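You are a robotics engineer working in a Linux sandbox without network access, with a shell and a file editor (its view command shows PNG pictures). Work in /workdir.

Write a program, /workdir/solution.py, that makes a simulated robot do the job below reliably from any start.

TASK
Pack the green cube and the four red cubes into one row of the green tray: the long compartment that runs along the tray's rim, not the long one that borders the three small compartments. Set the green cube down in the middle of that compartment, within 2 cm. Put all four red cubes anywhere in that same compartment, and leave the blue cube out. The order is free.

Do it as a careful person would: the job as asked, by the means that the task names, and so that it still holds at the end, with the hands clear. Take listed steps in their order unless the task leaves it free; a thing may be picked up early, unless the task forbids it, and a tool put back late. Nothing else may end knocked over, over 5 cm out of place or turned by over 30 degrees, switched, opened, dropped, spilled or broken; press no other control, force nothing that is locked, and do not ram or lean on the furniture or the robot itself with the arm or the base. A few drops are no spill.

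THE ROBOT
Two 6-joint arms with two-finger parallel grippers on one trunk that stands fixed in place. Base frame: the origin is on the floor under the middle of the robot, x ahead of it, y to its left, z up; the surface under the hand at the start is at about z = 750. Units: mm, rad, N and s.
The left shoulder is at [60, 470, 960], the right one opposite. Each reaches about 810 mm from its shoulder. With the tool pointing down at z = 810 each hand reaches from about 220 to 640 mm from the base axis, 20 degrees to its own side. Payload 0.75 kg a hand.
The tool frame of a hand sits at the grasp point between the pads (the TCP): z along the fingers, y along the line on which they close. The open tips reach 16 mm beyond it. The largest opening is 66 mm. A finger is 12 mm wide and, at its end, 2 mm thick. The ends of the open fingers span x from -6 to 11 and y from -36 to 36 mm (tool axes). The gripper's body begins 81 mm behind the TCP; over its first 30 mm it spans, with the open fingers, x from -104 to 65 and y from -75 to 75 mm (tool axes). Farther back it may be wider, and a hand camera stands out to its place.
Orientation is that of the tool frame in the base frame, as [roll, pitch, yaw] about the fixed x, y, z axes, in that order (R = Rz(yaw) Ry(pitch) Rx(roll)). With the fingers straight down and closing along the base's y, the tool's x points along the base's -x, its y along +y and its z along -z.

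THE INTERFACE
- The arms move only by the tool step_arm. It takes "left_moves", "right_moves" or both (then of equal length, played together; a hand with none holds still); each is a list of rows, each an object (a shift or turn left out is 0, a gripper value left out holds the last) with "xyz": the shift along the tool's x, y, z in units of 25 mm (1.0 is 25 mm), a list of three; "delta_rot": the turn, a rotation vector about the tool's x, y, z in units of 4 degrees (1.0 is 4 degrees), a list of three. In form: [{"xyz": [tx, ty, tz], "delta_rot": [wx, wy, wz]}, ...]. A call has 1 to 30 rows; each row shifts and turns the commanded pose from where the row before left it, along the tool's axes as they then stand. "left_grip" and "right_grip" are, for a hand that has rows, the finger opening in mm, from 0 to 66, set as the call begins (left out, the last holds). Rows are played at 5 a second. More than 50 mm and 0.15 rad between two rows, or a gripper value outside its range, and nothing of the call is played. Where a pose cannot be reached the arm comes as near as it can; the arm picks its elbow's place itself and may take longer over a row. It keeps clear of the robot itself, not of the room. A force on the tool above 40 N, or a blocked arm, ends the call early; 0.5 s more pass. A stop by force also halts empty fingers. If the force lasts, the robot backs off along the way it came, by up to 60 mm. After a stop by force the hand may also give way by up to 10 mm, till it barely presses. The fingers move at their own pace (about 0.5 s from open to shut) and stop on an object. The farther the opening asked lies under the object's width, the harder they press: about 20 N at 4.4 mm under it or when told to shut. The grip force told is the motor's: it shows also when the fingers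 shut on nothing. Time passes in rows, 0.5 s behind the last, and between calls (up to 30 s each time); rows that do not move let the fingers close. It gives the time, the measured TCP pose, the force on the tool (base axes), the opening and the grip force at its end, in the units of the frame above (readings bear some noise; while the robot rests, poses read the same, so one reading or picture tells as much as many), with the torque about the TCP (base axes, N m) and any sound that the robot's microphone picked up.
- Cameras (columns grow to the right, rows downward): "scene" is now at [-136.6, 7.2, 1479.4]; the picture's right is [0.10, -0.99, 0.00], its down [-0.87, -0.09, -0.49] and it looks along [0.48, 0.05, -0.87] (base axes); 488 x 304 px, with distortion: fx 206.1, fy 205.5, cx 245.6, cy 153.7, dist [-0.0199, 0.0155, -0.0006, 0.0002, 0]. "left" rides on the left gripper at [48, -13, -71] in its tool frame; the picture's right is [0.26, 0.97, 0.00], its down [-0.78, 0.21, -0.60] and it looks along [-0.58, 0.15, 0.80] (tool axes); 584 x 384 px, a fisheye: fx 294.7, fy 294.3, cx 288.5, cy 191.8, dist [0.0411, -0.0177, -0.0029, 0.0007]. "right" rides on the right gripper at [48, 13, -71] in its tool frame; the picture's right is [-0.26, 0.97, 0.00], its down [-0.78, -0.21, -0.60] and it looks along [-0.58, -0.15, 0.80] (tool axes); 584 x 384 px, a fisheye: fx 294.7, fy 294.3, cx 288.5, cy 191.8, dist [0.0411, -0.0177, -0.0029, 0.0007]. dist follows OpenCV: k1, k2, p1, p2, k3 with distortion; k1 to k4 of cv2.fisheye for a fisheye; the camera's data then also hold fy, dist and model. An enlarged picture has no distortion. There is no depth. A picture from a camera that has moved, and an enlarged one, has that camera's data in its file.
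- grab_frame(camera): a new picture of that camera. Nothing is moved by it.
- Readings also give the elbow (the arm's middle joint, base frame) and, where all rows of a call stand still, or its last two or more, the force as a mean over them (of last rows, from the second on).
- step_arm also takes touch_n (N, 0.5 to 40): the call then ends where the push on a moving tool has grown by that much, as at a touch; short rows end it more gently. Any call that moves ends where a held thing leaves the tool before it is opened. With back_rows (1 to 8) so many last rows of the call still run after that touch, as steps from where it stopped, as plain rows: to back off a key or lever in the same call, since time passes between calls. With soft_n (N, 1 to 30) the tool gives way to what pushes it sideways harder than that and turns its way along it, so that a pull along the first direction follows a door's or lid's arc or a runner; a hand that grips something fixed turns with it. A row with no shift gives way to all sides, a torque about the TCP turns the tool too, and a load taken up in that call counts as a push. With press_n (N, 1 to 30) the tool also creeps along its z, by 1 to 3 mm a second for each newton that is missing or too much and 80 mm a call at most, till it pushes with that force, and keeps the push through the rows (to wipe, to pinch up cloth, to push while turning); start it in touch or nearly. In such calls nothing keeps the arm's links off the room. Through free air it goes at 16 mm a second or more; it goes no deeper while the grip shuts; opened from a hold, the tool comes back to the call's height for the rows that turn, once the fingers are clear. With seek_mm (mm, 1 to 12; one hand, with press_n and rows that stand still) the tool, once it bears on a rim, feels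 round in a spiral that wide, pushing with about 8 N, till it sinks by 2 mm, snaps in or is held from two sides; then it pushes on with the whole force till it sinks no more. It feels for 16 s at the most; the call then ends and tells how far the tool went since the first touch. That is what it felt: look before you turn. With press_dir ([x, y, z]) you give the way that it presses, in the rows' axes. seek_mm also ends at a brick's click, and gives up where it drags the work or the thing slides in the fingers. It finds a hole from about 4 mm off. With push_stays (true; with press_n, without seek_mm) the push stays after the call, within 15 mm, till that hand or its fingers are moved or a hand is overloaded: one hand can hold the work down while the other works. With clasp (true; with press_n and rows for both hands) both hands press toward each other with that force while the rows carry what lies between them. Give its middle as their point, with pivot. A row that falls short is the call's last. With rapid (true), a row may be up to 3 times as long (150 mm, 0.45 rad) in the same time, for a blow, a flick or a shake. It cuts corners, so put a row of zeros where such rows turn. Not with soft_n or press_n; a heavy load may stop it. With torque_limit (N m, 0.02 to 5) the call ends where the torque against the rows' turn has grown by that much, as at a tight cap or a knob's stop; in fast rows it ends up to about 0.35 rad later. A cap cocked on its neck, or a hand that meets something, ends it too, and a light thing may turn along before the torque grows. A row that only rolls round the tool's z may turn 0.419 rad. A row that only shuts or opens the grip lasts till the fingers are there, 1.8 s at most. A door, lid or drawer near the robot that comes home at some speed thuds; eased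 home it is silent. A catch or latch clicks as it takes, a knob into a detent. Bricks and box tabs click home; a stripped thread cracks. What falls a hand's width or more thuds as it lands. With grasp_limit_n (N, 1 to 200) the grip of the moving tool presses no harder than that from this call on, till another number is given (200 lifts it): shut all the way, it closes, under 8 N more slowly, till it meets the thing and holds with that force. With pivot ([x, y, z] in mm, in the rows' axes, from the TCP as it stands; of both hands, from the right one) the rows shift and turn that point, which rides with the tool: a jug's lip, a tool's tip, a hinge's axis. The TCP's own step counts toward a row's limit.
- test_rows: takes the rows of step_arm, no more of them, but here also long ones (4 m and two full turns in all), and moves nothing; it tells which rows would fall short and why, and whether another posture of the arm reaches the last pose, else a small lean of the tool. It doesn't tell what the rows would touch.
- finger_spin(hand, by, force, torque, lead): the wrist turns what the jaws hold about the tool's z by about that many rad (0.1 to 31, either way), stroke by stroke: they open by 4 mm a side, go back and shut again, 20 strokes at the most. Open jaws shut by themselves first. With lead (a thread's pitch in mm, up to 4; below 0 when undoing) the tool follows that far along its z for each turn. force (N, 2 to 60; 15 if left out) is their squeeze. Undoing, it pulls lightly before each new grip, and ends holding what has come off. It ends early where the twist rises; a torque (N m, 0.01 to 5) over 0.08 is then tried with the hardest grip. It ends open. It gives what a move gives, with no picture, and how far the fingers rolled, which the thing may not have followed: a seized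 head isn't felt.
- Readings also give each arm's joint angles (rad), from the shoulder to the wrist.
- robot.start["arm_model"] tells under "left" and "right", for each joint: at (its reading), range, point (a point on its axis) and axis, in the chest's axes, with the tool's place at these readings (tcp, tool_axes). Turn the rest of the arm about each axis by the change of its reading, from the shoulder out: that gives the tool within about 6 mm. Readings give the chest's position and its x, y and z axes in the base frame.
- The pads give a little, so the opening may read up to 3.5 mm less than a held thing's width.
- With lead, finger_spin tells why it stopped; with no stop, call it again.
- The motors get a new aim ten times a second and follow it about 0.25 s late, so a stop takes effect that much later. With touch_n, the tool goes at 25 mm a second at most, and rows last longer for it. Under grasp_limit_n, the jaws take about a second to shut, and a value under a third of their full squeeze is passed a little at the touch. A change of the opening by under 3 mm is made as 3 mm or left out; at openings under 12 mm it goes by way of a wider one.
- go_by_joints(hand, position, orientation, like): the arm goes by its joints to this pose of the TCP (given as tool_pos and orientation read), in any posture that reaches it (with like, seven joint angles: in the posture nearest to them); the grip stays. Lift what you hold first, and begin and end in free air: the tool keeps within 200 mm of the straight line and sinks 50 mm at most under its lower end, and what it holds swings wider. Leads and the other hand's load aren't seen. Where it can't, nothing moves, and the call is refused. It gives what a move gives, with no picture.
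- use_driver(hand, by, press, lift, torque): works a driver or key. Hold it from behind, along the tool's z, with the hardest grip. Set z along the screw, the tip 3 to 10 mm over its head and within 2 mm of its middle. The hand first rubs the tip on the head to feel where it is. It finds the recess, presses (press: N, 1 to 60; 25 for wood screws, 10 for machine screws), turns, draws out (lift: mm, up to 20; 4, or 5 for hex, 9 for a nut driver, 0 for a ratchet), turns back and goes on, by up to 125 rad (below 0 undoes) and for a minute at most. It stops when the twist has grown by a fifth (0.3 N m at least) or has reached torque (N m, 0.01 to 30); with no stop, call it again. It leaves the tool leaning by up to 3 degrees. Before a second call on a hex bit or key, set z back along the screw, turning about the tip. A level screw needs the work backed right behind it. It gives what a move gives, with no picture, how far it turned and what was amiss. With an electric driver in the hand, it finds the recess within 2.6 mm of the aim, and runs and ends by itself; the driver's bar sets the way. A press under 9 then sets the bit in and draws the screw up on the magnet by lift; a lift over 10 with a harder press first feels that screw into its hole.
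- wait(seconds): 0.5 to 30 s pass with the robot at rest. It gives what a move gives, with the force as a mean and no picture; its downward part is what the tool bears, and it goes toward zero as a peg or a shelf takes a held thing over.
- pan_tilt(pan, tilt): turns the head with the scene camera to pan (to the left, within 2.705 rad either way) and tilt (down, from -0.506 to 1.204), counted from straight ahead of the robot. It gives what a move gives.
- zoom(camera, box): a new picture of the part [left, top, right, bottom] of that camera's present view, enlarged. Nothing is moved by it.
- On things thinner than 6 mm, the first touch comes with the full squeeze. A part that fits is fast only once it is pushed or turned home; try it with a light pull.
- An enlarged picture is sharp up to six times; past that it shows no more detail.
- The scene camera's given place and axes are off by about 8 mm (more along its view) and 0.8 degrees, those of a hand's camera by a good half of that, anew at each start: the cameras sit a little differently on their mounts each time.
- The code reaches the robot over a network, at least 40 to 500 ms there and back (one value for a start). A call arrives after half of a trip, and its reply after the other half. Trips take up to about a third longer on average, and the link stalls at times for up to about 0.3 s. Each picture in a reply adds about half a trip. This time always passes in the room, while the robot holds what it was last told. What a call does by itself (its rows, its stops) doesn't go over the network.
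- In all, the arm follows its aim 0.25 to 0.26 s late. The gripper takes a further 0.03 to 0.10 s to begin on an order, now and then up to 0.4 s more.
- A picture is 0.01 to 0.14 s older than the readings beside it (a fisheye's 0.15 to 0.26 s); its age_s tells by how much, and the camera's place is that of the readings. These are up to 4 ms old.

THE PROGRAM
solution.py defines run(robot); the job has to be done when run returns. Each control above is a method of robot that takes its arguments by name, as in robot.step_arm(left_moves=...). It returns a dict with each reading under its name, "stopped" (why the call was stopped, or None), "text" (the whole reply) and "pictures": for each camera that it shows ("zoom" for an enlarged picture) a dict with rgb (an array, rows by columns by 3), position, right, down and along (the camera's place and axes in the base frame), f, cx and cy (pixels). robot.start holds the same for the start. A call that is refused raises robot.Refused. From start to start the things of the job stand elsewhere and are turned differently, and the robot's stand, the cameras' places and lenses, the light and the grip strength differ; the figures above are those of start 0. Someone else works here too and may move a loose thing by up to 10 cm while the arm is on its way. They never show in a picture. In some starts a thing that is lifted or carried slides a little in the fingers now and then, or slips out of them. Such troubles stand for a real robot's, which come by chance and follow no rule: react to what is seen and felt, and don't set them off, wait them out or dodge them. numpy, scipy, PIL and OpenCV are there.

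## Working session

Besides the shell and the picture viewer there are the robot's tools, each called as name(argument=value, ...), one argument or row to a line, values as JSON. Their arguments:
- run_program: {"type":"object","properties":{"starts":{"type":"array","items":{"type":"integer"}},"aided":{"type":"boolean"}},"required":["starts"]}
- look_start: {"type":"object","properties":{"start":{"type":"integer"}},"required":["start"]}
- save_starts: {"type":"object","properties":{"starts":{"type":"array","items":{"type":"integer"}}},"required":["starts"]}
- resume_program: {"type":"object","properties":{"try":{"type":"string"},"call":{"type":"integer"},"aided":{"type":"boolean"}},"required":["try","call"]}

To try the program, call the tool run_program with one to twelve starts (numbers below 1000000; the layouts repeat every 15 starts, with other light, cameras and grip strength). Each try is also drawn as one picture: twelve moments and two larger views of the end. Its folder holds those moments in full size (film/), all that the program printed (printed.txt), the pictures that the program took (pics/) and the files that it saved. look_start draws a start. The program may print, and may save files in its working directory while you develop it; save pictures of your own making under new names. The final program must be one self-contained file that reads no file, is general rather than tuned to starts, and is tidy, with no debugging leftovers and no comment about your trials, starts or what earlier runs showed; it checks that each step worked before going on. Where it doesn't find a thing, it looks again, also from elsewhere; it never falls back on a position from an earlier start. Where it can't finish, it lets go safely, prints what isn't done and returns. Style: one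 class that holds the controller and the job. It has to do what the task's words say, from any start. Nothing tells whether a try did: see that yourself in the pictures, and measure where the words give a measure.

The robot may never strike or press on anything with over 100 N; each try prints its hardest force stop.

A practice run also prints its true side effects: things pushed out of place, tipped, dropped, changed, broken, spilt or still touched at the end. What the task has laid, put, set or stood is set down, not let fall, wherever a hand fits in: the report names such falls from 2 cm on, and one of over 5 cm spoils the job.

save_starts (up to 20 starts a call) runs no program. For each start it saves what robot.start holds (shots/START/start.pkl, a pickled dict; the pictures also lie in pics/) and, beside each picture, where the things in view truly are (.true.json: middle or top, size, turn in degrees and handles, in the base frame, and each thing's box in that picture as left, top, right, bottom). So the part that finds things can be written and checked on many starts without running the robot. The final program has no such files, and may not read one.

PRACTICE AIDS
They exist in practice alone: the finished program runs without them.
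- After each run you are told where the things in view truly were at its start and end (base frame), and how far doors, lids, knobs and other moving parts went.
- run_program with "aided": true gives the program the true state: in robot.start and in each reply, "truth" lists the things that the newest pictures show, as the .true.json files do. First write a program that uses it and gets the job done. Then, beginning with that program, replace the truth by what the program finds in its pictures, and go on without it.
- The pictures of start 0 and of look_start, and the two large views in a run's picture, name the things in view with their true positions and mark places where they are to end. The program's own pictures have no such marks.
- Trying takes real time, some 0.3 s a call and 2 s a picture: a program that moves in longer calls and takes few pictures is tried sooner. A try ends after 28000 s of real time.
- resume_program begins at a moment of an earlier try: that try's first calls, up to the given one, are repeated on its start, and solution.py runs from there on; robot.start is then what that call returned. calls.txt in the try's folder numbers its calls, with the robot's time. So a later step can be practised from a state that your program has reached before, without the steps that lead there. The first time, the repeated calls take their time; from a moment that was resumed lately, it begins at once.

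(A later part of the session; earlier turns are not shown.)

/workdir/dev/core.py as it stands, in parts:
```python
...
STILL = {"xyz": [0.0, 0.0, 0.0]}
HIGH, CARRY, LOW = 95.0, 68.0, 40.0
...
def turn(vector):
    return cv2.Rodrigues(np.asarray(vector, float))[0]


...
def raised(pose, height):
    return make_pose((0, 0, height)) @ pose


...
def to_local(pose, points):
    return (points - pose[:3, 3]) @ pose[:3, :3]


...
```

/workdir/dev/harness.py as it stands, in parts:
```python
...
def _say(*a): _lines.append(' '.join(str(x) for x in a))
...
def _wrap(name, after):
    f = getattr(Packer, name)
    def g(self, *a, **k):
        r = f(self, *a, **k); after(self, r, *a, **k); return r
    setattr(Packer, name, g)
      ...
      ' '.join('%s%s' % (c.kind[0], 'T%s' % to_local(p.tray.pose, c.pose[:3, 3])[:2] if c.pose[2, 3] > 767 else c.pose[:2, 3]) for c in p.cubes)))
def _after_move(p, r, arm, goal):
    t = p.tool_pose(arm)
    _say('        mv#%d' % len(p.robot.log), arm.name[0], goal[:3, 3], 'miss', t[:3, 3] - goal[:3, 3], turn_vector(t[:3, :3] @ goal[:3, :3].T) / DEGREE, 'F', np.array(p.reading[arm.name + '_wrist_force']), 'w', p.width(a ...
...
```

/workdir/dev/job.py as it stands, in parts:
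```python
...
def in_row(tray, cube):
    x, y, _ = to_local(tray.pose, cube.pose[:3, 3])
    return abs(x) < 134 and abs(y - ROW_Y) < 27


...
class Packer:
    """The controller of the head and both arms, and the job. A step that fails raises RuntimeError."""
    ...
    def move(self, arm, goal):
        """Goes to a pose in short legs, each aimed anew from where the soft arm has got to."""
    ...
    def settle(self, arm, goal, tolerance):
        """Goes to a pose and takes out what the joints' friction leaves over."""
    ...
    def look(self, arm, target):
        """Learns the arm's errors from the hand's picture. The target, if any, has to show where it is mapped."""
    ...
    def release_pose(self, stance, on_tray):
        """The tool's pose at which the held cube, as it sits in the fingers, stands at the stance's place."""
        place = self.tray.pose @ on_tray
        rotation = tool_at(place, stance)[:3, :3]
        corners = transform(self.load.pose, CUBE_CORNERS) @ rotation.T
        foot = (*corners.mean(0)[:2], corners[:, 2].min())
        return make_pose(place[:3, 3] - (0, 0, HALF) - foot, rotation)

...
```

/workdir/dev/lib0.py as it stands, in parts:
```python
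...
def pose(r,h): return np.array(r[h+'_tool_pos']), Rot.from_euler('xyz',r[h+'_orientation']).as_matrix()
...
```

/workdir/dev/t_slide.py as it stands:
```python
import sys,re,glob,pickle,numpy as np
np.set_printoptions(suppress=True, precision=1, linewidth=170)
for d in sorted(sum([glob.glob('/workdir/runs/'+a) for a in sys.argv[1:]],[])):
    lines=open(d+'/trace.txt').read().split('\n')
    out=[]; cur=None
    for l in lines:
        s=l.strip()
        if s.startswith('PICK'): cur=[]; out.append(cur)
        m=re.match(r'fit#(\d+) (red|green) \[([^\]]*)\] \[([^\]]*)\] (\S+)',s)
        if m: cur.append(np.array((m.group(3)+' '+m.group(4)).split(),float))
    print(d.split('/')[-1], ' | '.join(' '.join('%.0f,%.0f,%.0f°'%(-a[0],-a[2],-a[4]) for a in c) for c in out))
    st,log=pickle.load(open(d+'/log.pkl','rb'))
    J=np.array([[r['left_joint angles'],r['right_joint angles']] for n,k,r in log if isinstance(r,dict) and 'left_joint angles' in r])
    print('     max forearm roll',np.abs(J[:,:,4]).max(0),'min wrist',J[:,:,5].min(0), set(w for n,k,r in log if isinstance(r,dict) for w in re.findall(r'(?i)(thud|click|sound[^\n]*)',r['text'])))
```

run_program(
  starts=[1003,2017,3029,4041,5053,6066,7078,8091,9102,10114,11125,12137],
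)

```text
start 1003: the program ran to its end; ended at 400 s after 338 calls; force stops 0; side effects: none; picture: runs/009_start1003/film.png
truly, at the start (base frame, mm): cube middle [320.0, -132.0, 765.0], turned 121.0 degrees; tray's long outer compartment top [537.0, 57.0, 754.0], turned -150.0 degrees; cube middle [476.0, -86.0, 765.0], turned -96.0 degrees; cube middle [474.0, -124.0, 765.0], turned -90.0 degrees; cube middle [474.0, -163.0, 765.0], turned -88.0 degrees; cube middle [476.0, -202.0, 765.0], turned -87.0 degrees; compartment tray middle [499.0, 124.0, 767.0], turned -150.0 degrees; cube middle [620.0, -135.0, 765.0], turned -90.0 degrees
truly, at the end (base frame, mm): cube middle [542.0, 51.0, 769.0], turned 119.0 degrees; tray's long outer compartment top [537.0, 57.0, 754.0], turned -150.0 degrees; cube middle [448.0, 5.0, 769.0], turned -150.0 degrees; cube middle [630.0, 104.0, 769.0], turned 120.0 degrees; cube middle [588.0, 79.0, 769.0], turned 30.0 degrees; cube middle [493.0, 32.0, 769.0], turned -150.0 degrees; read key middle [558.0, 562.0, 776.0], slid to -0.0 (shut 0.0, open 2.0); colour reader middle [580.0, 580.0, 765.0], turned -90.0 degrees; sorting board middle [510.0, 810.0, 758.0], turned -90.0 degrees
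truly, parts that move: read key slides from 0 (shut) to 2 (open) mm: -0 at the start, -0 to -0 on the way, -0 at the end; turntable key slides from 0 (shut) to 2 (open) mm: -0 at the start, -0 to -0 on the way, -0 at the end
#338 Done: the green cube is in the middle of the row, with the four red ones beside it.

start 2017: the program ran to its end; ended at 354 s after 254 calls; force stops 0; side effects: none; picture: runs/009_start2017/film.png
truly, at the start (base frame, mm): cube middle [294.0, -41.0, 765.0], turned 48.0 degrees; tray's long outer compartment top [410.0, 122.0, 754.0], turned 170.0 degrees; cube middle [479.0, 19.0, 765.0], turned -96.0 degrees; cube middle [477.0, -19.0, 765.0], turned -90.0 degrees; cube middle [477.0, -58.0, 765.0], turned -88.0 degrees; cube middle [480.0, -97.0, 765.0], turned -87.0 degrees; compartment tray middle [424.0, 198.0, 767.0], turned 170.0 degrees; cube middle [623.0, -30.0, 765.0], turned -90.0 degrees; barrel plug middle [650.0, -118.0, 755.0], turned 108.0 degrees
truly, at the end (base frame, mm): cube middle [411.0, 122.0, 769.0], turned -11.0 degrees; tray's long outer compartment top [410.0, 122.0, 754.0], turned 170.0 degrees; cube middle [461.0, 108.0, 769.0], turned -101.0 degrees; cube middle [509.0, 98.0, 769.0], turned 170.0 degrees; cube middle [358.0, 133.0, 769.0], turned 169.0 degrees; cube middle [308.0, 142.0, 769.0], turned -101.0 degrees; read key middle [508.0, 562.0, 776.0], slid to -0.0 (shut 0.0, open 2.0); colour reader middle [530.0, 580.0, 765.0], turned -90.0 degrees; compartment tray middle [424.0, 198.0, 767.0], turned 170.0 degrees; sorting board middle [460.0, 810.0, 758.0], turned -90.0 degrees
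truly, parts that move: read key slides from 0 (shut) to 2 (open) mm: -0 at the start, -0 to -0 on the way, -0 at the end
#254 Done: the green cube is in the middle of the row, with the four red ones beside it.

start 3029: the program ran to its end; ended at 260 s after 203 calls; force stops 0; side effects: none; picture: runs/009_start3029/film.png
truly, at the start (base frame, mm): cube middle [297.0, 137.0, 765.0], turned 39.0 degrees; tray's long outer compartment top [450.0, 284.0, 754.0], turned 180.0 degrees; cube middle [476.0, 180.0, 765.0], turned -96.0 degrees; cube middle [474.0, 142.0, 765.0], turned -90.0 degrees; cube middle [474.0, 102.0, 765.0], turned -88.0 degrees; cube middle [476.0, 64.0, 765.0], turned -87.0 degrees; compartment tray middle [450.0, 361.0, 767.0], turned 180.0 degrees; cube middle [620.0, 131.0, 765.0], turned -90.0 degrees; read key middle [558.0, 562.0, 776.0], slid to -0.0 (shut 0.0, open 2.0); colour reader middle [580.0, 580.0, 765.0], turned -90.0 degrees; barrel plug middle [700.0, -118.0, 755.0], turned 108.0 degrees
truly, at the end (base frame, mm): cube middle [448.0, 286.0, 769.0], turned -90.0 degrees; tray's long outer compartment top [450.0, 284.0, 754.0], turned 180.0 degrees; cube middle [500.0, 285.0, 769.0], turned -90.0 degrees; cube middle [554.0, 284.0, 769.0], turned -90.0 degrees; cube middle [349.0, 284.0, 769.0], turned -90.0 degrees; cube middle [398.0, 291.0, 769.0], turned -90.0 degrees; compartment tray middle [450.0, 361.0, 767.0], turned 180.0 degrees; read key middle [558.0, 562.0, 776.0], slid to -0.0 (shut 0.0, open 2.0); colour reader middle [580.0, 580.0, 765.0], turned -90.0 degrees; sorting board middle [510.0, 810.0, 758.0], turned -90.0 degrees
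truly, parts that move: read key slides from 0 (shut) to 2 (open) mm: -0 at the start, -0 to -0 on the way, -0 at the end; turntable key slides from 0 (shut) to 2 (open) mm: -0 at the start, -0 to -0 on the way, -0 at the end
#203 Done: the green cube is in the middle of the row, with the four red ones beside it.

start 4041: the program ran to its end; ended at 276 s after 212 calls; force stops 0; side effects: none; picture: runs/009_start4041/film.png
truly, at the start (base frame, mm): cube middle [256.0, 37.0, 765.0], turned 147.0 degrees; tray's long outer compartment top [525.0, -41.0, 754.0], turned 135.0 degrees; cube middle [470.0, -133.0, 765.0], turned -141.0 degrees; cube middle [441.0, -158.0, 765.0], turned -135.0 degrees; cube middle [414.0, -186.0, 765.0], turned -132.0 degrees; cube middle [387.0, -215.0, 765.0], turned -132.0 degrees; compartment tray middle [579.0, 13.0, 767.0], turned 135.0 degrees; cube middle [537.0, -269.0, 765.0], turned -135.0 degrees; barrel plug middle [411.0, -508.0, 755.0], turned 63.0 degrees; bauble middle [656.0, -589.0, 1032.0], turned -105.0 degrees; bauble middle [744.0, -465.0, 1032.0], turned -146.0 degrees; bauble middle [733.0, -506.0, 1110.0], turned -137.0 degrees
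truly, at the end (base frame, mm): cube middle [527.0, -42.0, 769.0], turned 45.0 degrees; tray's long outer compartment top [525.0, -41.0, 754.0], turned 135.0 degrees; cube middle [490.0, 3.0, 769.0], turned -135.0 degrees; cube middle [562.0, -77.0, 769.0], turned -135.0 degrees; cube middle [597.0, -113.0, 769.0], turned -135.0 degrees; cube middle [449.0, 35.0, 769.0], turned 135.0 degrees; barrel plug middle [411.0, -508.0, 755.0], turned 63.0 degrees; ferrite bead middle [467.0, -530.0, 756.0], turned 65.0 degrees; bauble middle [656.0, -589.0, 1032.0], turned -105.0 degrees; cube middle [537.0, -269.0, 765.0], turned -135.0 degrees; pine cone ornament middle [698.0, -571.0, 878.0], turned -114.0 degrees; bauble middle [744.0, -465.0, 1032.0], turned -146.0 degrees
truly, parts that move: read key slides from 0 (shut) to 2 (open) mm: -0 at the start, -0 to -0 on the way, -0 at the end; turntable plate turns from 0 (shut) to 360 (open) degrees: 0 at the start, 0 to 0 on the way, 0 at the end
#212 Done: the green cube is in the middle of the row, with the four red ones beside it.

start 5053: the program ran to its end; ended at 499 s after 335 calls; force stops 0; side effects: none; picture: runs/009_start5053/film.png
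truly, at the start (base frame, mm): cube middle [320.0, -132.0, 765.0], turned 121.0 degrees; tray's long outer compartment top [537.0, 57.0, 754.0], turned -150.0 degrees; cube middle [476.0, -86.0, 765.0], turned -96.0 degrees; cube middle [474.0, -124.0, 765.0], turned -90.0 degrees; cube middle [474.0, -163.0, 765.0], turned -88.0 degrees; cube middle [476.0, -202.0, 765.0], turned -87.0 degrees; compartment tray middle [499.0, 124.0, 767.0], turned -150.0 degrees; cube middle [620.0, -135.0, 765.0], turned -90.0 degrees; barrel plug middle [700.0, -118.0, 755.0], turned 108.0 degrees
truly, at the end (base frame, mm): cube middle [541.0, 52.0, 769.0], turned 120.0 degrees; tray's long outer compartment top [537.0, 57.0, 754.0], turned -150.0 degrees; cube middle [447.0, 4.0, 769.0], turned -150.0 degrees; cube middle [630.0, 100.0, 769.0], turned 120.0 degrees; cube middle [584.0, 77.0, 769.0], turned 30.0 degrees; cube middle [491.0, 32.0, 769.0], turned -150.0 degrees; read key middle [558.0, 562.0, 776.0], slid to -0.0 (shut 0.0, open 2.0); colour reader middle [580.0, 580.0, 765.0], turned -90.0 degrees; sorting board middle [510.0, 810.0, 758.0], turned -90.0 degrees
truly, parts that move: read key slides from 0 (shut) to 2 (open) mm: -0 at the start, -0 to -0 on the way, -0 at the end
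#335 Done: the green cube is in the middle of the row, with the four red ones beside it.

start 6066: the program ran to its end; ended at 298 s after 216 calls; force stops 0; side effects: none; picture: runs/009_start6066/film.png
truly, at the start (base frame, mm): cube middle [256.0, 37.0, 765.0], turned 147.0 degrees; tray's long outer compartment top [525.0, -41.0, 754.0], turned 135.0 degrees; cube middle [470.0, -133.0, 765.0], turned -141.0 degrees; cube middle [441.0, -158.0, 765.0], turned -135.0 degrees; cube middle [414.0, -186.0, 765.0], turned -132.0 degrees; cube middle [387.0, -215.0, 765.0], turned -132.0 degrees; compartment tray middle [579.0, 13.0, 767.0], turned 135.0 degrees; cube middle [537.0, -269.0, 765.0], turned -135.0 degrees; barrel plug middle [411.0, -508.0, 755.0], turned 63.0 degrees; bauble middle [744.0, -465.0, 1032.0], turned -146.0 degrees; bauble middle [656.0, -589.0, 1032.0], turned -105.0 degrees; bauble middle [733.0, -506.0, 1110.0], turned -137.0 degrees
truly, at the end (base frame, mm): cube middle [524.0, -43.0, 769.0], turned 45.0 degrees; tray's long outer compartment top [524.0, -41.0, 754.0], turned 135.0 degrees; cube middle [490.0, -1.0, 769.0], turned -134.0 degrees; cube middle [562.0, -78.0, 769.0], turned -134.0 degrees; cube middle [453.0, 34.0, 769.0], turned -136.0 degrees; cube middle [601.0, -114.0, 769.0], turned 135.0 degrees; barrel plug middle [411.0, -508.0, 755.0], turned 63.0 degrees; ferrite bead middle [467.0, -530.0, 756.0], turned 65.0 degrees; bauble middle [656.0, -589.0, 1032.0], turned -105.0 degrees; cube middle [537.0, -269.0, 765.0], turned -135.0 degrees; pine cone ornament middle [698.0, -571.0, 878.0], turned -114.0 degrees
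truly, parts that move: read key slides from 0 (shut) to 2 (open) mm: -0 at the start, -0 to -0 on the way, -0 at the end; turntable plate turns from 0 (shut) to 360 (open) degrees: 0 at the start, 0 to 0 on the way, 0 at the end
#216 Done: the green cube is in the middle of the row, with the four red ones beside it.

start 7078: the program ran to its end; ended at 474 s after 379 calls; force stops 0; side effects: none; picture: runs/009_start7078/film.png
truly, at the start (base frame, mm): cube middle [320.0, -132.0, 765.0], turned 121.0 degrees; tray's long outer compartment top [537.0, 57.0, 754.0], turned -150.0 degrees; cube middle [476.0, -86.0, 765.0], turned -96.0 degrees; cube middle [474.0, -124.0, 765.0], turned -90.0 degrees; cube middle [474.0, -163.0, 765.0], turned -88.0 degrees; cube middle [476.0, -202.0, 765.0], turned -87.0 degrees; compartment tray middle [499.0, 124.0, 767.0], turned -150.0 degrees; cube middle [620.0, -135.0, 765.0], turned -90.0 degrees
truly, at the end (base frame, mm): cube middle [538.0, 53.0, 769.0], turned 119.0 degrees; tray's long outer compartment top [537.0, 57.0, 754.0], turned -150.0 degrees; cube middle [629.0, 103.0, 769.0], turned 119.0 degrees; cube middle [585.0, 79.0, 769.0], turned -150.0 degrees; cube middle [493.0, 32.0, 769.0], turned -150.0 degrees; cube middle [447.0, 7.0, 769.0], turned -150.0 degrees; read key middle [558.0, 562.0, 776.0], slid to -0.0 (shut 0.0, open 2.0); colour reader middle [580.0, 580.0, 765.0], turned -90.0 degrees; sorting board middle [510.0, 810.0, 758.0], turned -90.0 degrees
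truly, parts that move: read key slides from 0 (shut) to 2 (open) mm: -0 at the start, -0 to -0 on the way, -0 at the end
#379 Done: the green cube is in the middle of the row, with the four red ones beside it.

start 8091: the program ran to its end; ended at 281 s after 211 calls; force stops 0; side effects: none; picture: runs/009_start8091/film.png
truly, at the start (base frame, mm): cube middle [256.0, 37.0, 765.0], turned 147.0 degrees; tray's long outer compartment top [525.0, -41.0, 754.0], turned 135.0 degrees; cube middle [470.0, -133.0, 765.0], turned -141.0 degrees; cube middle [441.0, -158.0, 765.0], turned -135.0 degrees; cube middle [414.0, -186.0, 765.0], turned -132.0 degrees; cube middle [387.0, -215.0, 765.0], turned -132.0 degrees; cube middle [537.0, -269.0, 765.0], turned -135.0 degrees; compartment tray middle [579.0, 13.0, 767.0], turned 135.0 degrees; barrel plug middle [411.0, -508.0, 755.0], turned 63.0 degrees; bauble middle [744.0, -465.0, 1032.0], turned -146.0 degrees; bauble middle [656.0, -589.0, 1032.0], turned -105.0 degrees; bauble middle [733.0, -506.0, 1110.0], turned -137.0 degrees
truly, at the end (base frame, mm): cube middle [526.0, -44.0, 769.0], turned 45.0 degrees; tray's long outer compartment top [525.0, -41.0, 754.0], turned 135.0 degrees; cube middle [492.0, -6.0, 769.0], turned -135.0 degrees; cube middle [453.0, 34.0, 769.0], turned -135.0 degrees; cube middle [564.0, -78.0, 769.0], turned -135.0 degrees; cube middle [598.0, -114.0, 769.0], turned 135.0 degrees; barrel plug middle [411.0, -508.0, 755.0], turned 63.0 degrees; ferrite bead middle [467.0, -530.0, 756.0], turned 65.0 degrees; bauble middle [656.0, -589.0, 1032.0], turned -105.0 degrees; cube middle [537.0, -269.0, 765.0], turned -135.0 degrees; pine cone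 ornament middle [698.0, -571.0, 878.0], turned -114.0 degrees
truly, parts that move: read key slides from 0 (shut) to 2 (open) mm: -0 at the start, -0 to -0 on the way, -0 at the end; turntable plate turns from 0 (shut) to 360 (open) degrees: 0 at the start, 0 to 0 on the way, 0 at the end
#211 Done: the green cube is in the middle of the row, with the four red ones beside it.

start 9102: the program ran to its end; ended at 514 s after 320 calls; force stops 0; side effects: none; picture: runs/009_start9102/film.png
truly, at the start (base frame, mm): cube middle [330.0, -3.0, 765.0], turned -61.0 degrees; tray's long outer compartment top [319.0, 279.0, 754.0], turned 93.0 degrees; cube middle [463.0, 19.0, 765.0], turned -96.0 degrees; cube middle [461.0, -19.0, 765.0], turned -90.0 degrees; cube middle [461.0, -58.0, 765.0], turned -88.0 degrees; cube middle [464.0, -97.0, 765.0], turned -87.0 degrees; compartment tray middle [396.0, 283.0, 767.0], turned 93.0 degrees; cube middle [607.0, -30.0, 765.0], turned -90.0 degrees; barrel plug middle [650.0, -118.0, 755.0], turned 108.0 degrees; ferrite bead middle [704.0, -95.0, 756.0], turned 110.0 degrees
truly, at the end (base frame, mm): cube middle [321.0, 279.0, 769.0], turned 3.0 degrees; tray's long outer compartment top [319.0, 279.0, 754.0], turned 93.0 degrees; cube middle [325.0, 176.0, 769.0], turned 3.0 degrees; cube middle [318.0, 329.0, 769.0], turned -87.0 degrees; cube middle [314.0, 381.0, 769.0], turned -87.0 degrees; cube middle [322.0, 226.0, 769.0], turned -88.0 degrees; read key middle [508.0, 562.0, 776.0], slid to -0.0 (shut 0.0, open 2.0); colour reader middle [530.0, 580.0, 765.0], turned -90.0 degrees; compartment tray middle [396.0, 283.0, 767.0], turned 93.0 degrees; sorting board middle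 [460.0, 810.0, 758.0], turned -90.0 degrees
truly, parts that move: read key slides from 0 (shut) to 2 (open) mm: -0 at the start, -0 to -0 on the way, -0 at the end
#320 Done: the green cube is in the middle of the row, with the four red ones beside it.

start 10114: the program ran to its end; ended at 297 s after 212 calls; force stops 0; side effects: none; picture: runs/009_start10114/film.png
truly, at the start (base frame, mm): cube middle [295.0, 68.0, 765.0], turned 160.0 degrees; tray's long outer compartment top [592.0, 383.0, 754.0], turned -70.0 degrees; cube middle [526.0, 111.0, 765.0], turned -96.0 degrees; cube middle [524.0, 72.0, 765.0], turned -90.0 degrees; cube middle [524.0, 33.0, 765.0], turned -88.0 degrees; cube middle [526.0, -6.0, 765.0], turned -87.0 degrees; compartment tray middle [520.0, 357.0, 767.0], turned -70.0 degrees; cube middle [670.0, 61.0, 765.0], turned -90.0 degrees
truly, at the end (base frame, mm): cube middle [592.0, 382.0, 769.0], turned -70.0 degrees; tray's long outer compartment top [592.0, 383.0, 754.0], turned -70.0 degrees; cube middle [555.0, 481.0, 769.0], turned 20.0 degrees; cube middle [574.0, 432.0, 769.0], turned 19.0 degrees; cube middle [614.0, 336.0, 769.0], turned 20.0 degrees; cube middle [633.0, 287.0, 769.0], turned 22.0 degrees; compartment tray middle [520.0, 357.0, 767.0], turned -70.0 degrees; read key middle [608.0, 612.0, 776.0], slid to -0.0 (shut 0.0, open 2.0); colour reader middle [630.0, 630.0, 765.0], turned -90.0 degrees
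truly, parts that move: read key slides from 0 (shut) to 2 (open) mm: -0 at the start, -0 to -0 on the way, -0 at the end; turntable key slides from 0 (shut) to 2 (open) mm: -0 at the start, -0 to -0 on the way, -0 at the end; turntable plate turns from 0 (shut) to 360 (open) degrees: 0 at the start, 0 to 0 on the way, 0 at the end
#212 Done: the green cube is in the middle of the row, with the four red ones beside it.

start 11125: the program ran to its end; ended at 447 s after 376 calls; force stops 0; side effects: none; picture: runs/009_start11125/film.png
truly, at the start (base frame, mm): cube middle [295.0, -82.0, 765.0], turned -116.0 degrees; tray's long outer compartment top [456.0, 249.0, 754.0], turned 24.0 degrees; cube middle [515.0, -31.0, 765.0], turned -96.0 degrees; cube middle [513.0, -69.0, 765.0], turned -90.0 degrees; cube middle [513.0, -108.0, 765.0], turned -88.0 degrees; cube middle [516.0, -147.0, 765.0], turned -87.0 degrees; compartment tray middle [487.0, 179.0, 767.0], turned 24.0 degrees; cube middle [659.0, -80.0, 765.0], turned -90.0 degrees
truly, at the end (base frame, mm): cube middle [456.0, 248.0, 769.0], turned -156.0 degrees; tray's long outer compartment top [456.0, 249.0, 754.0], turned 24.0 degrees; cube middle [409.0, 228.0, 769.0], turned -156.0 degrees; cube middle [502.0, 271.0, 769.0], turned -66.0 degrees; cube middle [550.0, 290.0, 769.0], turned -66.0 degrees; cube middle [363.0, 208.0, 769.0], turned -66.0 degrees; read key middle [558.0, 512.0, 776.0], slid to -0.0 (shut 0.0, open 2.0); colour reader middle [580.0, 530.0, 765.0], turned -90.0 degrees; sorting board middle [510.0, 760.0, 758.0], turned -90.0 degrees; compartment tray middle [487.0, 179.0, 767.0], turned 24.0 degrees
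truly, parts that move: read key slides from 0 (shut) to 2 (open) mm: -0 at the start, -0 to -0 on the way, -0 at the end; turntable key slides from 0 (shut) to 2 (open) mm: -0 at the start, -0 to -0 on the way, -0 at the end; turntable plate turns from 0 (shut) to 360 (open) degrees: 0 at the start, 0 to 0 on the way, 0 at the end
#376 Done: the green cube is in the middle of the row, with the four red ones beside it.

start 12137: the program ran to its end; ended at 487 s after 377 calls; force stops 0; side effects: none; picture: runs/009_start12137/film.png
truly, at the start (base frame, mm): cube middle [260.0, -216.0, 765.0], turned -71.0 degrees; tray's long outer compartment top [381.0, 128.0, 754.0], turned 89.0 degrees; cube middle [476.0, -161.0, 765.0], turned -96.0 degrees; cube middle [474.0, -199.0, 765.0], turned -90.0 degrees; cube middle [474.0, -239.0, 765.0], turned -88.0 degrees; cube middle [476.0, -277.0, 765.0], turned -87.0 degrees; compartment tray middle [458.0, 126.0, 767.0], turned 89.0 degrees; cube middle [620.0, -211.0, 765.0], turned -90.0 degrees
truly, at the end (base frame, mm): cube middle [382.0, 128.0, 769.0], turned 89.0 degrees; tray's long outer compartment top [381.0, 128.0, 754.0], turned 89.0 degrees; cube middle [379.0, 19.0, 769.0], turned 179.0 degrees; cube middle [381.0, 180.0, 769.0], turned 88.0 degrees; cube middle [385.0, 230.0, 769.0], turned 178.0 degrees; cube middle [378.0, 79.0, 769.0], turned -1.0 degrees; read key middle [558.0, 562.0, 776.0], slid to -0.0 (shut 0.0, open 2.0); colour reader middle [580.0, 580.0, 765.0], turned -90.0 degrees; sorting board middle [510.0, 810.0, 758.0], turned -90.0 degrees
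truly, parts that move: read key slides from 0 (shut) to 2 (open) mm: -0 at the start, -0 to -0 on the way, -0 at the end
#377 Done: the green cube is in the middle of the row, with the four red ones beside it.
```

```bash
cd /workdir/dev; python3 t_dist.py '009_*'; python3 t_slide.py '009_*' | grep -v forearm; python3 t_slide.py '009_*' | grep forearm | awk '{printf "%s ", $0}' | tr -s ' ' | cut -c1-900
```

```text
009_start1003 picks 8 relays 3 max load off [2.3 0.1 5.3] maxF 30
009_start10114 picks 5 relays 0 max load off [1.9 0.3 4.2] maxF 30
009_start11125 picks 9 relays 4 max load off [3.7 0.2 2.5] maxF 24
009_start12137 picks 9 relays 4 max load off [2.2 0.2 4. ] maxF 29
      #50 r at [371.  21.] off by 6
009_start2017 picks 6 relays 1 max load off [3.6 0.2 2.7] maxF 24
      #131 r at [324. 148.] off by 6
      #175 r at [341.   5.] off by 5
009_start3029 picks 5 relays 0 max load off [2.4 0.2 4.3] maxF 20
009_start4041 picks 5 relays 0 max load off [2.9 0.1 2.9] maxF 27
      #49 r at [492. -12.] off by 10
      #212 r at [451.  21.] off by 5
009_start5053 picks 8 relays 3 max load off [3.5 0.4 3.2] maxF 32
009_start6066 picks 5 relays 0 max load off [4.1 0.5 3.4] maxF 26
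      #54 r at [503. -23.] off by 6
      #175 r at [464.  13.] off by 5
009_start7078 picks 9 relays 4 max load off [3.2 0.4 3.8] maxF 31
009_start8091 picks 5 relays 0 max load off [3.1 0.1 3.7] maxF 26
      #131 r at [456.  22.] off by 6
009_start9102 picks 8 relays 3 max load off [3.5 0.4 2.1] maxF 27
009_start1003 -1,-1,0° 0,-0,0° | 1,-2,2° -0,0,-0° | 1,5,-1° 0,0,-0° | -2,-2,2° 0,-0,-0° | 2,2,-1° 0,-0,0° | -2,-3,-0° 0,-0,1° | -0,1,0° -0,0,-0° | 2,1,-1° 0,-0,0°
009_start10114 -0,-0,-1° -0,0,0° | 1,-0,3° 0,0,-1° | -0,-1,2° -0,-0,1° | -0,-4,0° 0,-0,0° | -2,-2,-1° 0,-0,1°
009_start11125 2,-2,0° -0,-0,0° | -1,-2,0° -0,0,0° | 2,2,-2° 0,0,-0° | 0,0,0° -0,0,0° | 3,-0,-2° -0,0,-0° | 4,3,2° -0,0,0° | 1,0,-1° 0,-0,-0° | -1,-2,0° -0,-0,-0° | 0,0,0° -0,0,-0°
009_start12137 -1,-1,0° -0,0,0° | -2,-1,0° -0,0,0° | -1,-2,-0° -0,0,-0° | -1,-3,-0° 0,-0,-0° | -0,-4,-0° -0,0,-0° | -0,-1,-0° 0,-0,0° | -0,-2,-1° -0,0,1° | -2,-2,-0° -0,0,0° | 0,-1,-0° 0,-0,-0°
009_start2017 1,0,-2° 0,0,-2° | 0,-2,0° 0,-0,2° | 2,-0,-0° 1,1,-1° | -2,-1,-0° -0,-0,1° | -1,-2,-3° -0,0,2° | 2,2,0° 0,-0,0°
009_start3029 -2,-1,0° -0,0,0° | 2,-3,1° 0,-0,-0° | -2,-3,0° 0,0,-2° | -1,2,1° -0,0,-0° | 0,4,-1° -0,0,-0°
009_start4041 0,-2,2° 0,-0,-0° | 0,-2,1° 0,-0,-0° | 0,-1,1° 0,-0,-0° | 3,-1,2° 0,-0,-0° | 1,-3,3° 0,-0,-0°
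009_start5053 0,-0,0° 0,-0,-0° | -3,-2,0° -0,0,-0° | -2,-1,1° 0,0,-0° | 1,-3,2° 0,-0,0° | -2,-1,-0° -2,-1,-1° | -2,-3,0° 0,-0,-0° | 2,-1,-0° -0,-0,-0° | 1,1,1° 0,-0,0°
009_start6066 -4,-2,-1° -0,-0,-0° | -0,0,-0° 0,0,-0° | -2,-3,-1° 0,-0,-0° | 1,-0,-0° -0,0,-0° | -0,-2,2° 0,-0,0°
009_start7078 -0,-1,0° 0,-0,-0° | -1,-0,1° 0,-0,-0° | -1,-1,2° 0,0,-2° | 2,4,1° -0,0,0° | -0,-0,-1° 0,-1,3° | 1,2,1° -0,-0,0° | 1,-1,1° 0,0,-0° | -3,-1,-0° -0,-0,-0° | -1,-2,0° 0,-0,0°
009_start8091 -0,-3,1° -0,0,0° | -3,-4,1° -0,0,-1° | -1,-0,-0° 0,-0,-0° | 1,-0,1° -0,-0,1° | 1,1,1° -0,0,-0°
009_start9102 -2,-2,-1° 0,-0,-0° | 0,-1,0° 0,-0,-0° | -3,-2,-1° 0,-0,-0° | 1,-1,0° -0,0,0° | -2,-2,-0° -0,0,1° | 2,-0,0° -0,-0,-0° | -3,-1,-0° -0,0,0° | 2,-2,-1° -0,0,1°
 max forearm roll [0.7 0.5] min wrist [0.4 0.8] set() max forearm roll [0.8 0. ] min wrist [0.5 1.2] set() max forearm roll [0.2 0.8] min wrist [0.5 0.6] set() max forearm roll [0.3 0.5] min wrist [0.6 0.5] set() max forearm roll [0.7 0.8] min wrist [0.5 0.5] set() max forearm roll [0.5 0. ] min wrist [0.5 1.2] set() max forearm roll [0. 0.7] min wrist [1.2 0.2] set() max forearm roll [0.8 0.5] min wrist [0.5 0.8] set() max forearm roll [0. 0.7] min wrist [1.2 0.2] set() max forearm roll [0.7 0.5] min wrist [0.5 0.6] set() max forearm roll [0. 0.7] min wrist [1.3 0.2] set() max forearm roll [0.4 0.8] min wrist [0.4 0.6] set() 
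```

```bash
cd /workdir; awk '/PUT/{n++} n==1' runs/009_start4041/trace.txt | head -22 | cut -c1-170; echo; awk '/PUT/{n++} n==1' runs/008_start24/trace.txt | head -22 | cut -c1-170
```

```text
  PUT final right@[493.6 -21.7] hd45 lean24 bank0 d538 op38.0 c2.1
        mv#27 r [490.8 -24.6 846.2] miss [ 4.4  2.4 24.6] [ 1.3 -2.  -0. ] F [-15.1 -19.1  -0.4] w 28.8
        mv#28 r [490.8 -24.6 846.2] miss [-0.1  1.   1.1] [-0.1  0.1 -0.2] F [-10.5 -12.9   2.2] w 28.8
      fit#29 red [-0.2 -0.1  1.5] [ 0.1 -2.1 -0.3] r31/38
      load [0.2 0.1 8.5]
      fit#29 tray [-2.2 -2.3  1.3] [ 0.2  0.2 -0.1] t83/86 g0/0 r0/0 r0/0 r0/0 b0/0
        mv#30 r [491.4 -23.9 823.4] miss [-1.3 -0.4 -1. ] [-0.3  0.2  0.1] F [-10.7 -11.4   3.9] w 28.8
      fit#31 red [-0.  -0.   0.3] [0.1 0.3 0. ] r32/38
      load [0.2 0.1 8.2]
      fit#31 tray [-0.2 -2.2  0.1] [ 0.3  0.3 -0.2] t66/83 g0/0 r0/0 r0/0 r0/0 b0/0
        mv#32 r [491.6 -23.6 805.1] miss [ 1.5 -0.1  3. ] [ 0.5 -0.3 -0.2] F [-0.3 -0.3  4.8] w 28.8
        mv#33 r [491.6 -23.6 793.1] miss [-0.2 -2.  -3.4] [-0.3  0.2  0. ] F [-11.1 -14.    4.4] w 28.8
        mv#34 r [491.6 -23.6 783.1] miss [0.1 0.4 0.7] [-0.5  0.1  0.2] F [-13.8 -18.5   5. ] w 28.8
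        mv#35 r [491.6 -23.6 777.1] miss [1.5 3.3 2.7] [ 0.5 -0.4  0.2] F [3.6 4.3 3.6] w 28.8
        mv#36 r [493.1 -20.2 777.1] miss [ 0.1 -0.   1.3] [ 0.3 -0.2  0. ] F [1.  3.5 5.8] w 28.8
    grip#37 38.0 -> 37.8 0.0 [493.1 -20.8 777.6]
        mv#38 r [495.3 -18.5 793.1] miss [ -3.7  -3.4 -16.6] [-1.   1.2  0. ] F [ 8.3 11.3 -1.7] w 37.8
        mv#39 r [495.3 -18.5 809.1] miss [ -1.7  -1.6 -14.3] [-0.8  0.8  0.1] F [12.6 14.8 -7.1] w 37.8
        mv#40 r [493.1 -20.8 843. ] miss [-1.7 -2.2 -1.5] [-0.4  0.2 -0.1] F [ 0.7 -0.6 -8.6] w 37.8
        mv#44 r [ 300. -520.  970.] miss [-0.2  1.  -4.4] [0.6 0.6 0. ] F [ 6.2  1.1 -6.4] w 37.8
SURVEY#49 t=61 tray [583.7  -3.2] 135.2 g[255.8  24.4] rT[59.3 70.7] r[ 390.4 -231.8] r[ 444.4 -174.5] r[ 416.7 -202.3] b[ 542.6 -288.3]
  PICK green right@[255.8  24.4] hd149 lean35 bank0 d526 op66.0 c2.4

  PUT relay right@[260.   0.] hd135 lean12 bank0 d496 op56.0 c0.3
        mv#29 r [261.5  -1.5 842.8] miss [2.9 1.7 8.3] [ 0.5 -0.8  0.1] F [ -6.  -13.4   0.3] w 28.8
      fit#30 red [0.6 0.1 0.9] [0.  0.4 0. ] r28/37
      load [-0.6 -0.1  9.1]
      fit#30 tray [-0.4  1.1  2.1] [-0.6 -0.  -0.3] t46/51 g0/0 r0/0 r0/0 r0/0 b0/0
        mv#31 r [261.8  -2.  819.8] miss [-1.2  3.5  4.4] [ 0.4 -0.1  0.4] F [0.7 3.3 5.5] w 28.8
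      fit#32 red [-0. -0.  0.] [0.2 0.  0. ] r31/40
      load [-0.6 -0.1  9.1]
      fit#32 tray [-0.5 -1.7  0.3] [-0.2  0.1  0.6] t26/38 g0/0 r0/0 r0/0 r0/0 b0/0
        mv#33 r [261.5  -1.3 801.8] miss [-0.5  0.2 -0.4] [0.2 0.1 0.3] F [1.1 4.  4.8] w 28.8
        mv#34 r [261.5  -1.3 789.8] miss [ 0.1 -0.   0.9] [ 0.2 -0.1 -0. ] F [1.5 3.7 4.2] w 28.8
        mv#35 r [261.5  -1.3 779.8] miss [-0.6 -2.4 -3. ] [-0.6  0.2 -0.2] F [ -6.9 -11.6   3.9] w 28.8
        mv#36 r [261.5  -1.3 779.8] miss [-1.1 -1.9 -3. ] [-0.3  0.4 -0. ] F [-5.5 -9.6  3.6] w 28.8
        mv#37 r [261.5  -1.3 779.8] miss [ 0.9 -0.8 -2.6] [-0.1 -0.2  0.1] F [ 0.9 -0.9  0.8] w 28.8
        mv#38 r [261.5  -1.3 773.8] miss [0.2 0.1 3.6] [ 0.1 -0.  -0.1] F [-4.  -7.4  3.2] w 28.8
        mv#39 r [261.7  -1.2 773.8] miss [0.7 0.9 3.2] [ 0.3 -0.1  0.1] F [ -4.7 -11.    6.5] w 28.8
    grip#40 56.0 -> 55.8 0.0 [262.5  -0.1 775.5]
        mv#41 r [264.1   3.  789.8] miss [ -2.1  -4.  -13.1] [-1.4  0.7  0. ] F [-3.3 -6.4 -3.6] w 55.8
        mv#42 r [264.1   3.  805.8] miss [-1.  -1.1 -6.4] [-0.3  0.3  0.4] F [ 1.7  4.5 -7.5] w 55.8
        mv#43 r [262.5  -0.1 843. ] miss [ 0.  -0.6  0.1] [ 0.1 -0.  -0.2] F [ 2.5  2.8 -7.8] w 55.8
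        mv#47 r [ 300. -520.  970.] miss [-3.4  0.4  1.8] [ 0.8 -0.5  0.1] F [-9.2  2.6 -5.4] w 55.8
SURVEY#52 t=78 tray [476.2 153.5] 85.0 g[ 264.1 -123.5] r[ 414.6 -141.4] r[265.5   3.7] r[ 417.1 -219.4] r[ 414.9 -180.5] b[ 561.1 -151.9]
```

```bash
cd /workdir/dev; cp core.py core_v3.py; cp job.py job_v3.py
cat > fault_drop.py <<'E'

# ---- injected faults: drops over walls and cubes
_rng = None
_drops = [0]
_put3 = Packer.put
def _put_drop(p, s, final):
    global _rng
    if _rng is None: _rng = np.random.default_rng(int(abs(p.robot.start['left_tool_pos'][0]) * 1000) + SEED)
    if final and _drops[0] < MOST_DROPS and _rng.random() < 0.75:
        _drops[0] += 1
        arm = s.arm
        on_tray = np.linalg.inv(p.tray.pose) @ s.place
        inrow = [c for c in p.cubes if in_row(p.tray, c) and np.linalg.norm(c.pose[:3, 3] - s.place[:3, 3]) < 120]
        kind = _rng.choice(['divider', 'rim', 'cube'] if inrow else ['divider', 'rim'], p=[.35, .25, .4] if inrow else [.6, .4])
        if kind == 'cube':
            on_tray[:2, 3] = to_local(p.tray.pose, inrow[_rng.integers(len(inrow))].pose[:3, 3])[:2] + _rng.uniform(-1, 1, 2) * (22, 14)
        else:
            on_tray[:2, 3] = on_tray[0, 3] + _rng.uniform(-25, 25), (42.5 if kind == 'divider' else 115) + _rng.uniform(-13, 13)
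        on_tray[:3, :3] = turn((0, 0, _rng.uniform(-0.5, 0.5))) @ on_tray[:3, :3]
        p.settle(arm, raised(p.release_pose(s, np.linalg.inv(p.tray.pose) @ s.place), CARRY), 12)
        p.look(arm, None)
        p.move(arm, raised(p.release_pose(s, on_tray), CARRY - 4))
        _say('>> FAULT drop', kind, on_tray[:2, 3])
        p.robot.step_arm(**{arm.name + '_moves': [STILL] * 4, arm.name + '_grip': 40})
        p.robot.step_arm(**{arm.name + '_moves': [STILL] * 3, arm.name + '_grip': 0})
    return _put3(p, s, final)
Packer.put = _put_drop
E
cat > build.sh <<'E'
#!/bin/bash
# ./build.sh            harness
# ./build.sh final      clean
# ./build.sh FILE 'A=1' harness with injected faults
cd /workdir/dev
cat core.py job.py > prog.py
if [ "$1" = final ]; then cp prog.py ../solution.py
else cat prog.py harness.py > ../solution.py
  if [ -n "$1" ]; then echo "$2" >> ../solution.py; cat "$1" >> ../solution.py; fi
fi
python3 -m py_compile ../solution.py && rm -rf ../__pycache__
E
python3 - <<'E'
import re
s=open('/workdir/dev/harness.py').read()
s=s.replace("def _after_move","""def _truth(p, r):
    t = [x[2].get('truth') for x in p.robot.log if isinstance(x[2], dict) and x[2].get('truth')]
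    if t: _say('   truth', str([x for x in t[-4:]])[:0], _cubes(sum(t[-4:], [])))
def _cubes(t):
    return sorted({tuple(round(v) for v in x['middle']) for x in t if x.get('name') == 'cube' and 'middle' in x})
def _after_move""")
open('/workdir/dev/harness.py','w').write(s)
E
ls ../shots/0/pics | head; head -c 900 ../shots/0/pics/*scene*.true.json
```

```text
000_left.json
000_left.png
000_left.true.json
000_right.json
000_right.png
000_right.true.json
000_scene.json
000_scene.png
000_scene.true.json
{"time_s": 0.0, "things": [{"name": "cube", "centre": [285.0, 30.0, 765.0], "size": [30.0, 30.0, 30.0], "yaw": 57.0, "tilt": 0, "foot_top_z": [750.0, 780.0], "box": [247, 142, 258, 154]}, {"name": "tray's long outer compartment", "top": [421.0, 353.0, 754.0], "size": [272.0, 58.0], "yaw": 15.0}, {"name": "cube", "centre": [426.0, 89.0, 765.0], "size": [30.0, 30.0, 30.0], "yaw": -96.0, "tilt": 0, "foot_top_z": [750.0, 780.0], "box": [237, 113, 246, 124]}, {"name": "cube", "centre": [424.0, 51.0, 765.0], "size": [30.0, 30.0, 30.0], "yaw": -90.0, "tilt": 0, "foot_top_z": [750.0, 780.0], "box": [246, 115, 254, 125]}, {"name": "cube", "centre": [424.0, 12.0, 765.0], "size": [30.0, 30.0, 30.0], "yaw": -88.0, "tilt": 0, "foot_top_z": [750.0, 780.0], "box": [255, 116, 263, 125]}, {"name": "cube", "centre": [426.0, -27.0, 765.0], "size": [30.0, 30.0, 30.0], "yaw": -87.0, "tilt": 0, "foot_top_z": 
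```

```bash
cd /workdir/dev; python3 - <<'E'
s=open('harness.py').read()
a=s.index("def _truth"); b=s.index("def _after_move")
s=s[:a]+'''def _truth(p, r):
    t = sum([x[2].get('truth') or [] for x in p.robot.log[-5:] if isinstance(x[2], dict)], [])
    odd = sorted({(*x['centre'], x['yaw'], x['tilt']) for x in t if x['name'] == 'cube' and (x['tilt'] or x['centre'][2] > 770)})
    if odd: _say('>> ODD truth', odd)
_wrap('survey', _truth)
'''+s[b:]
open('harness.py','w').write(s)
E
./build.sh fault_drop.py 'SEED, MOST_DROPS = 1, 4'
```

```text
(no output)
```

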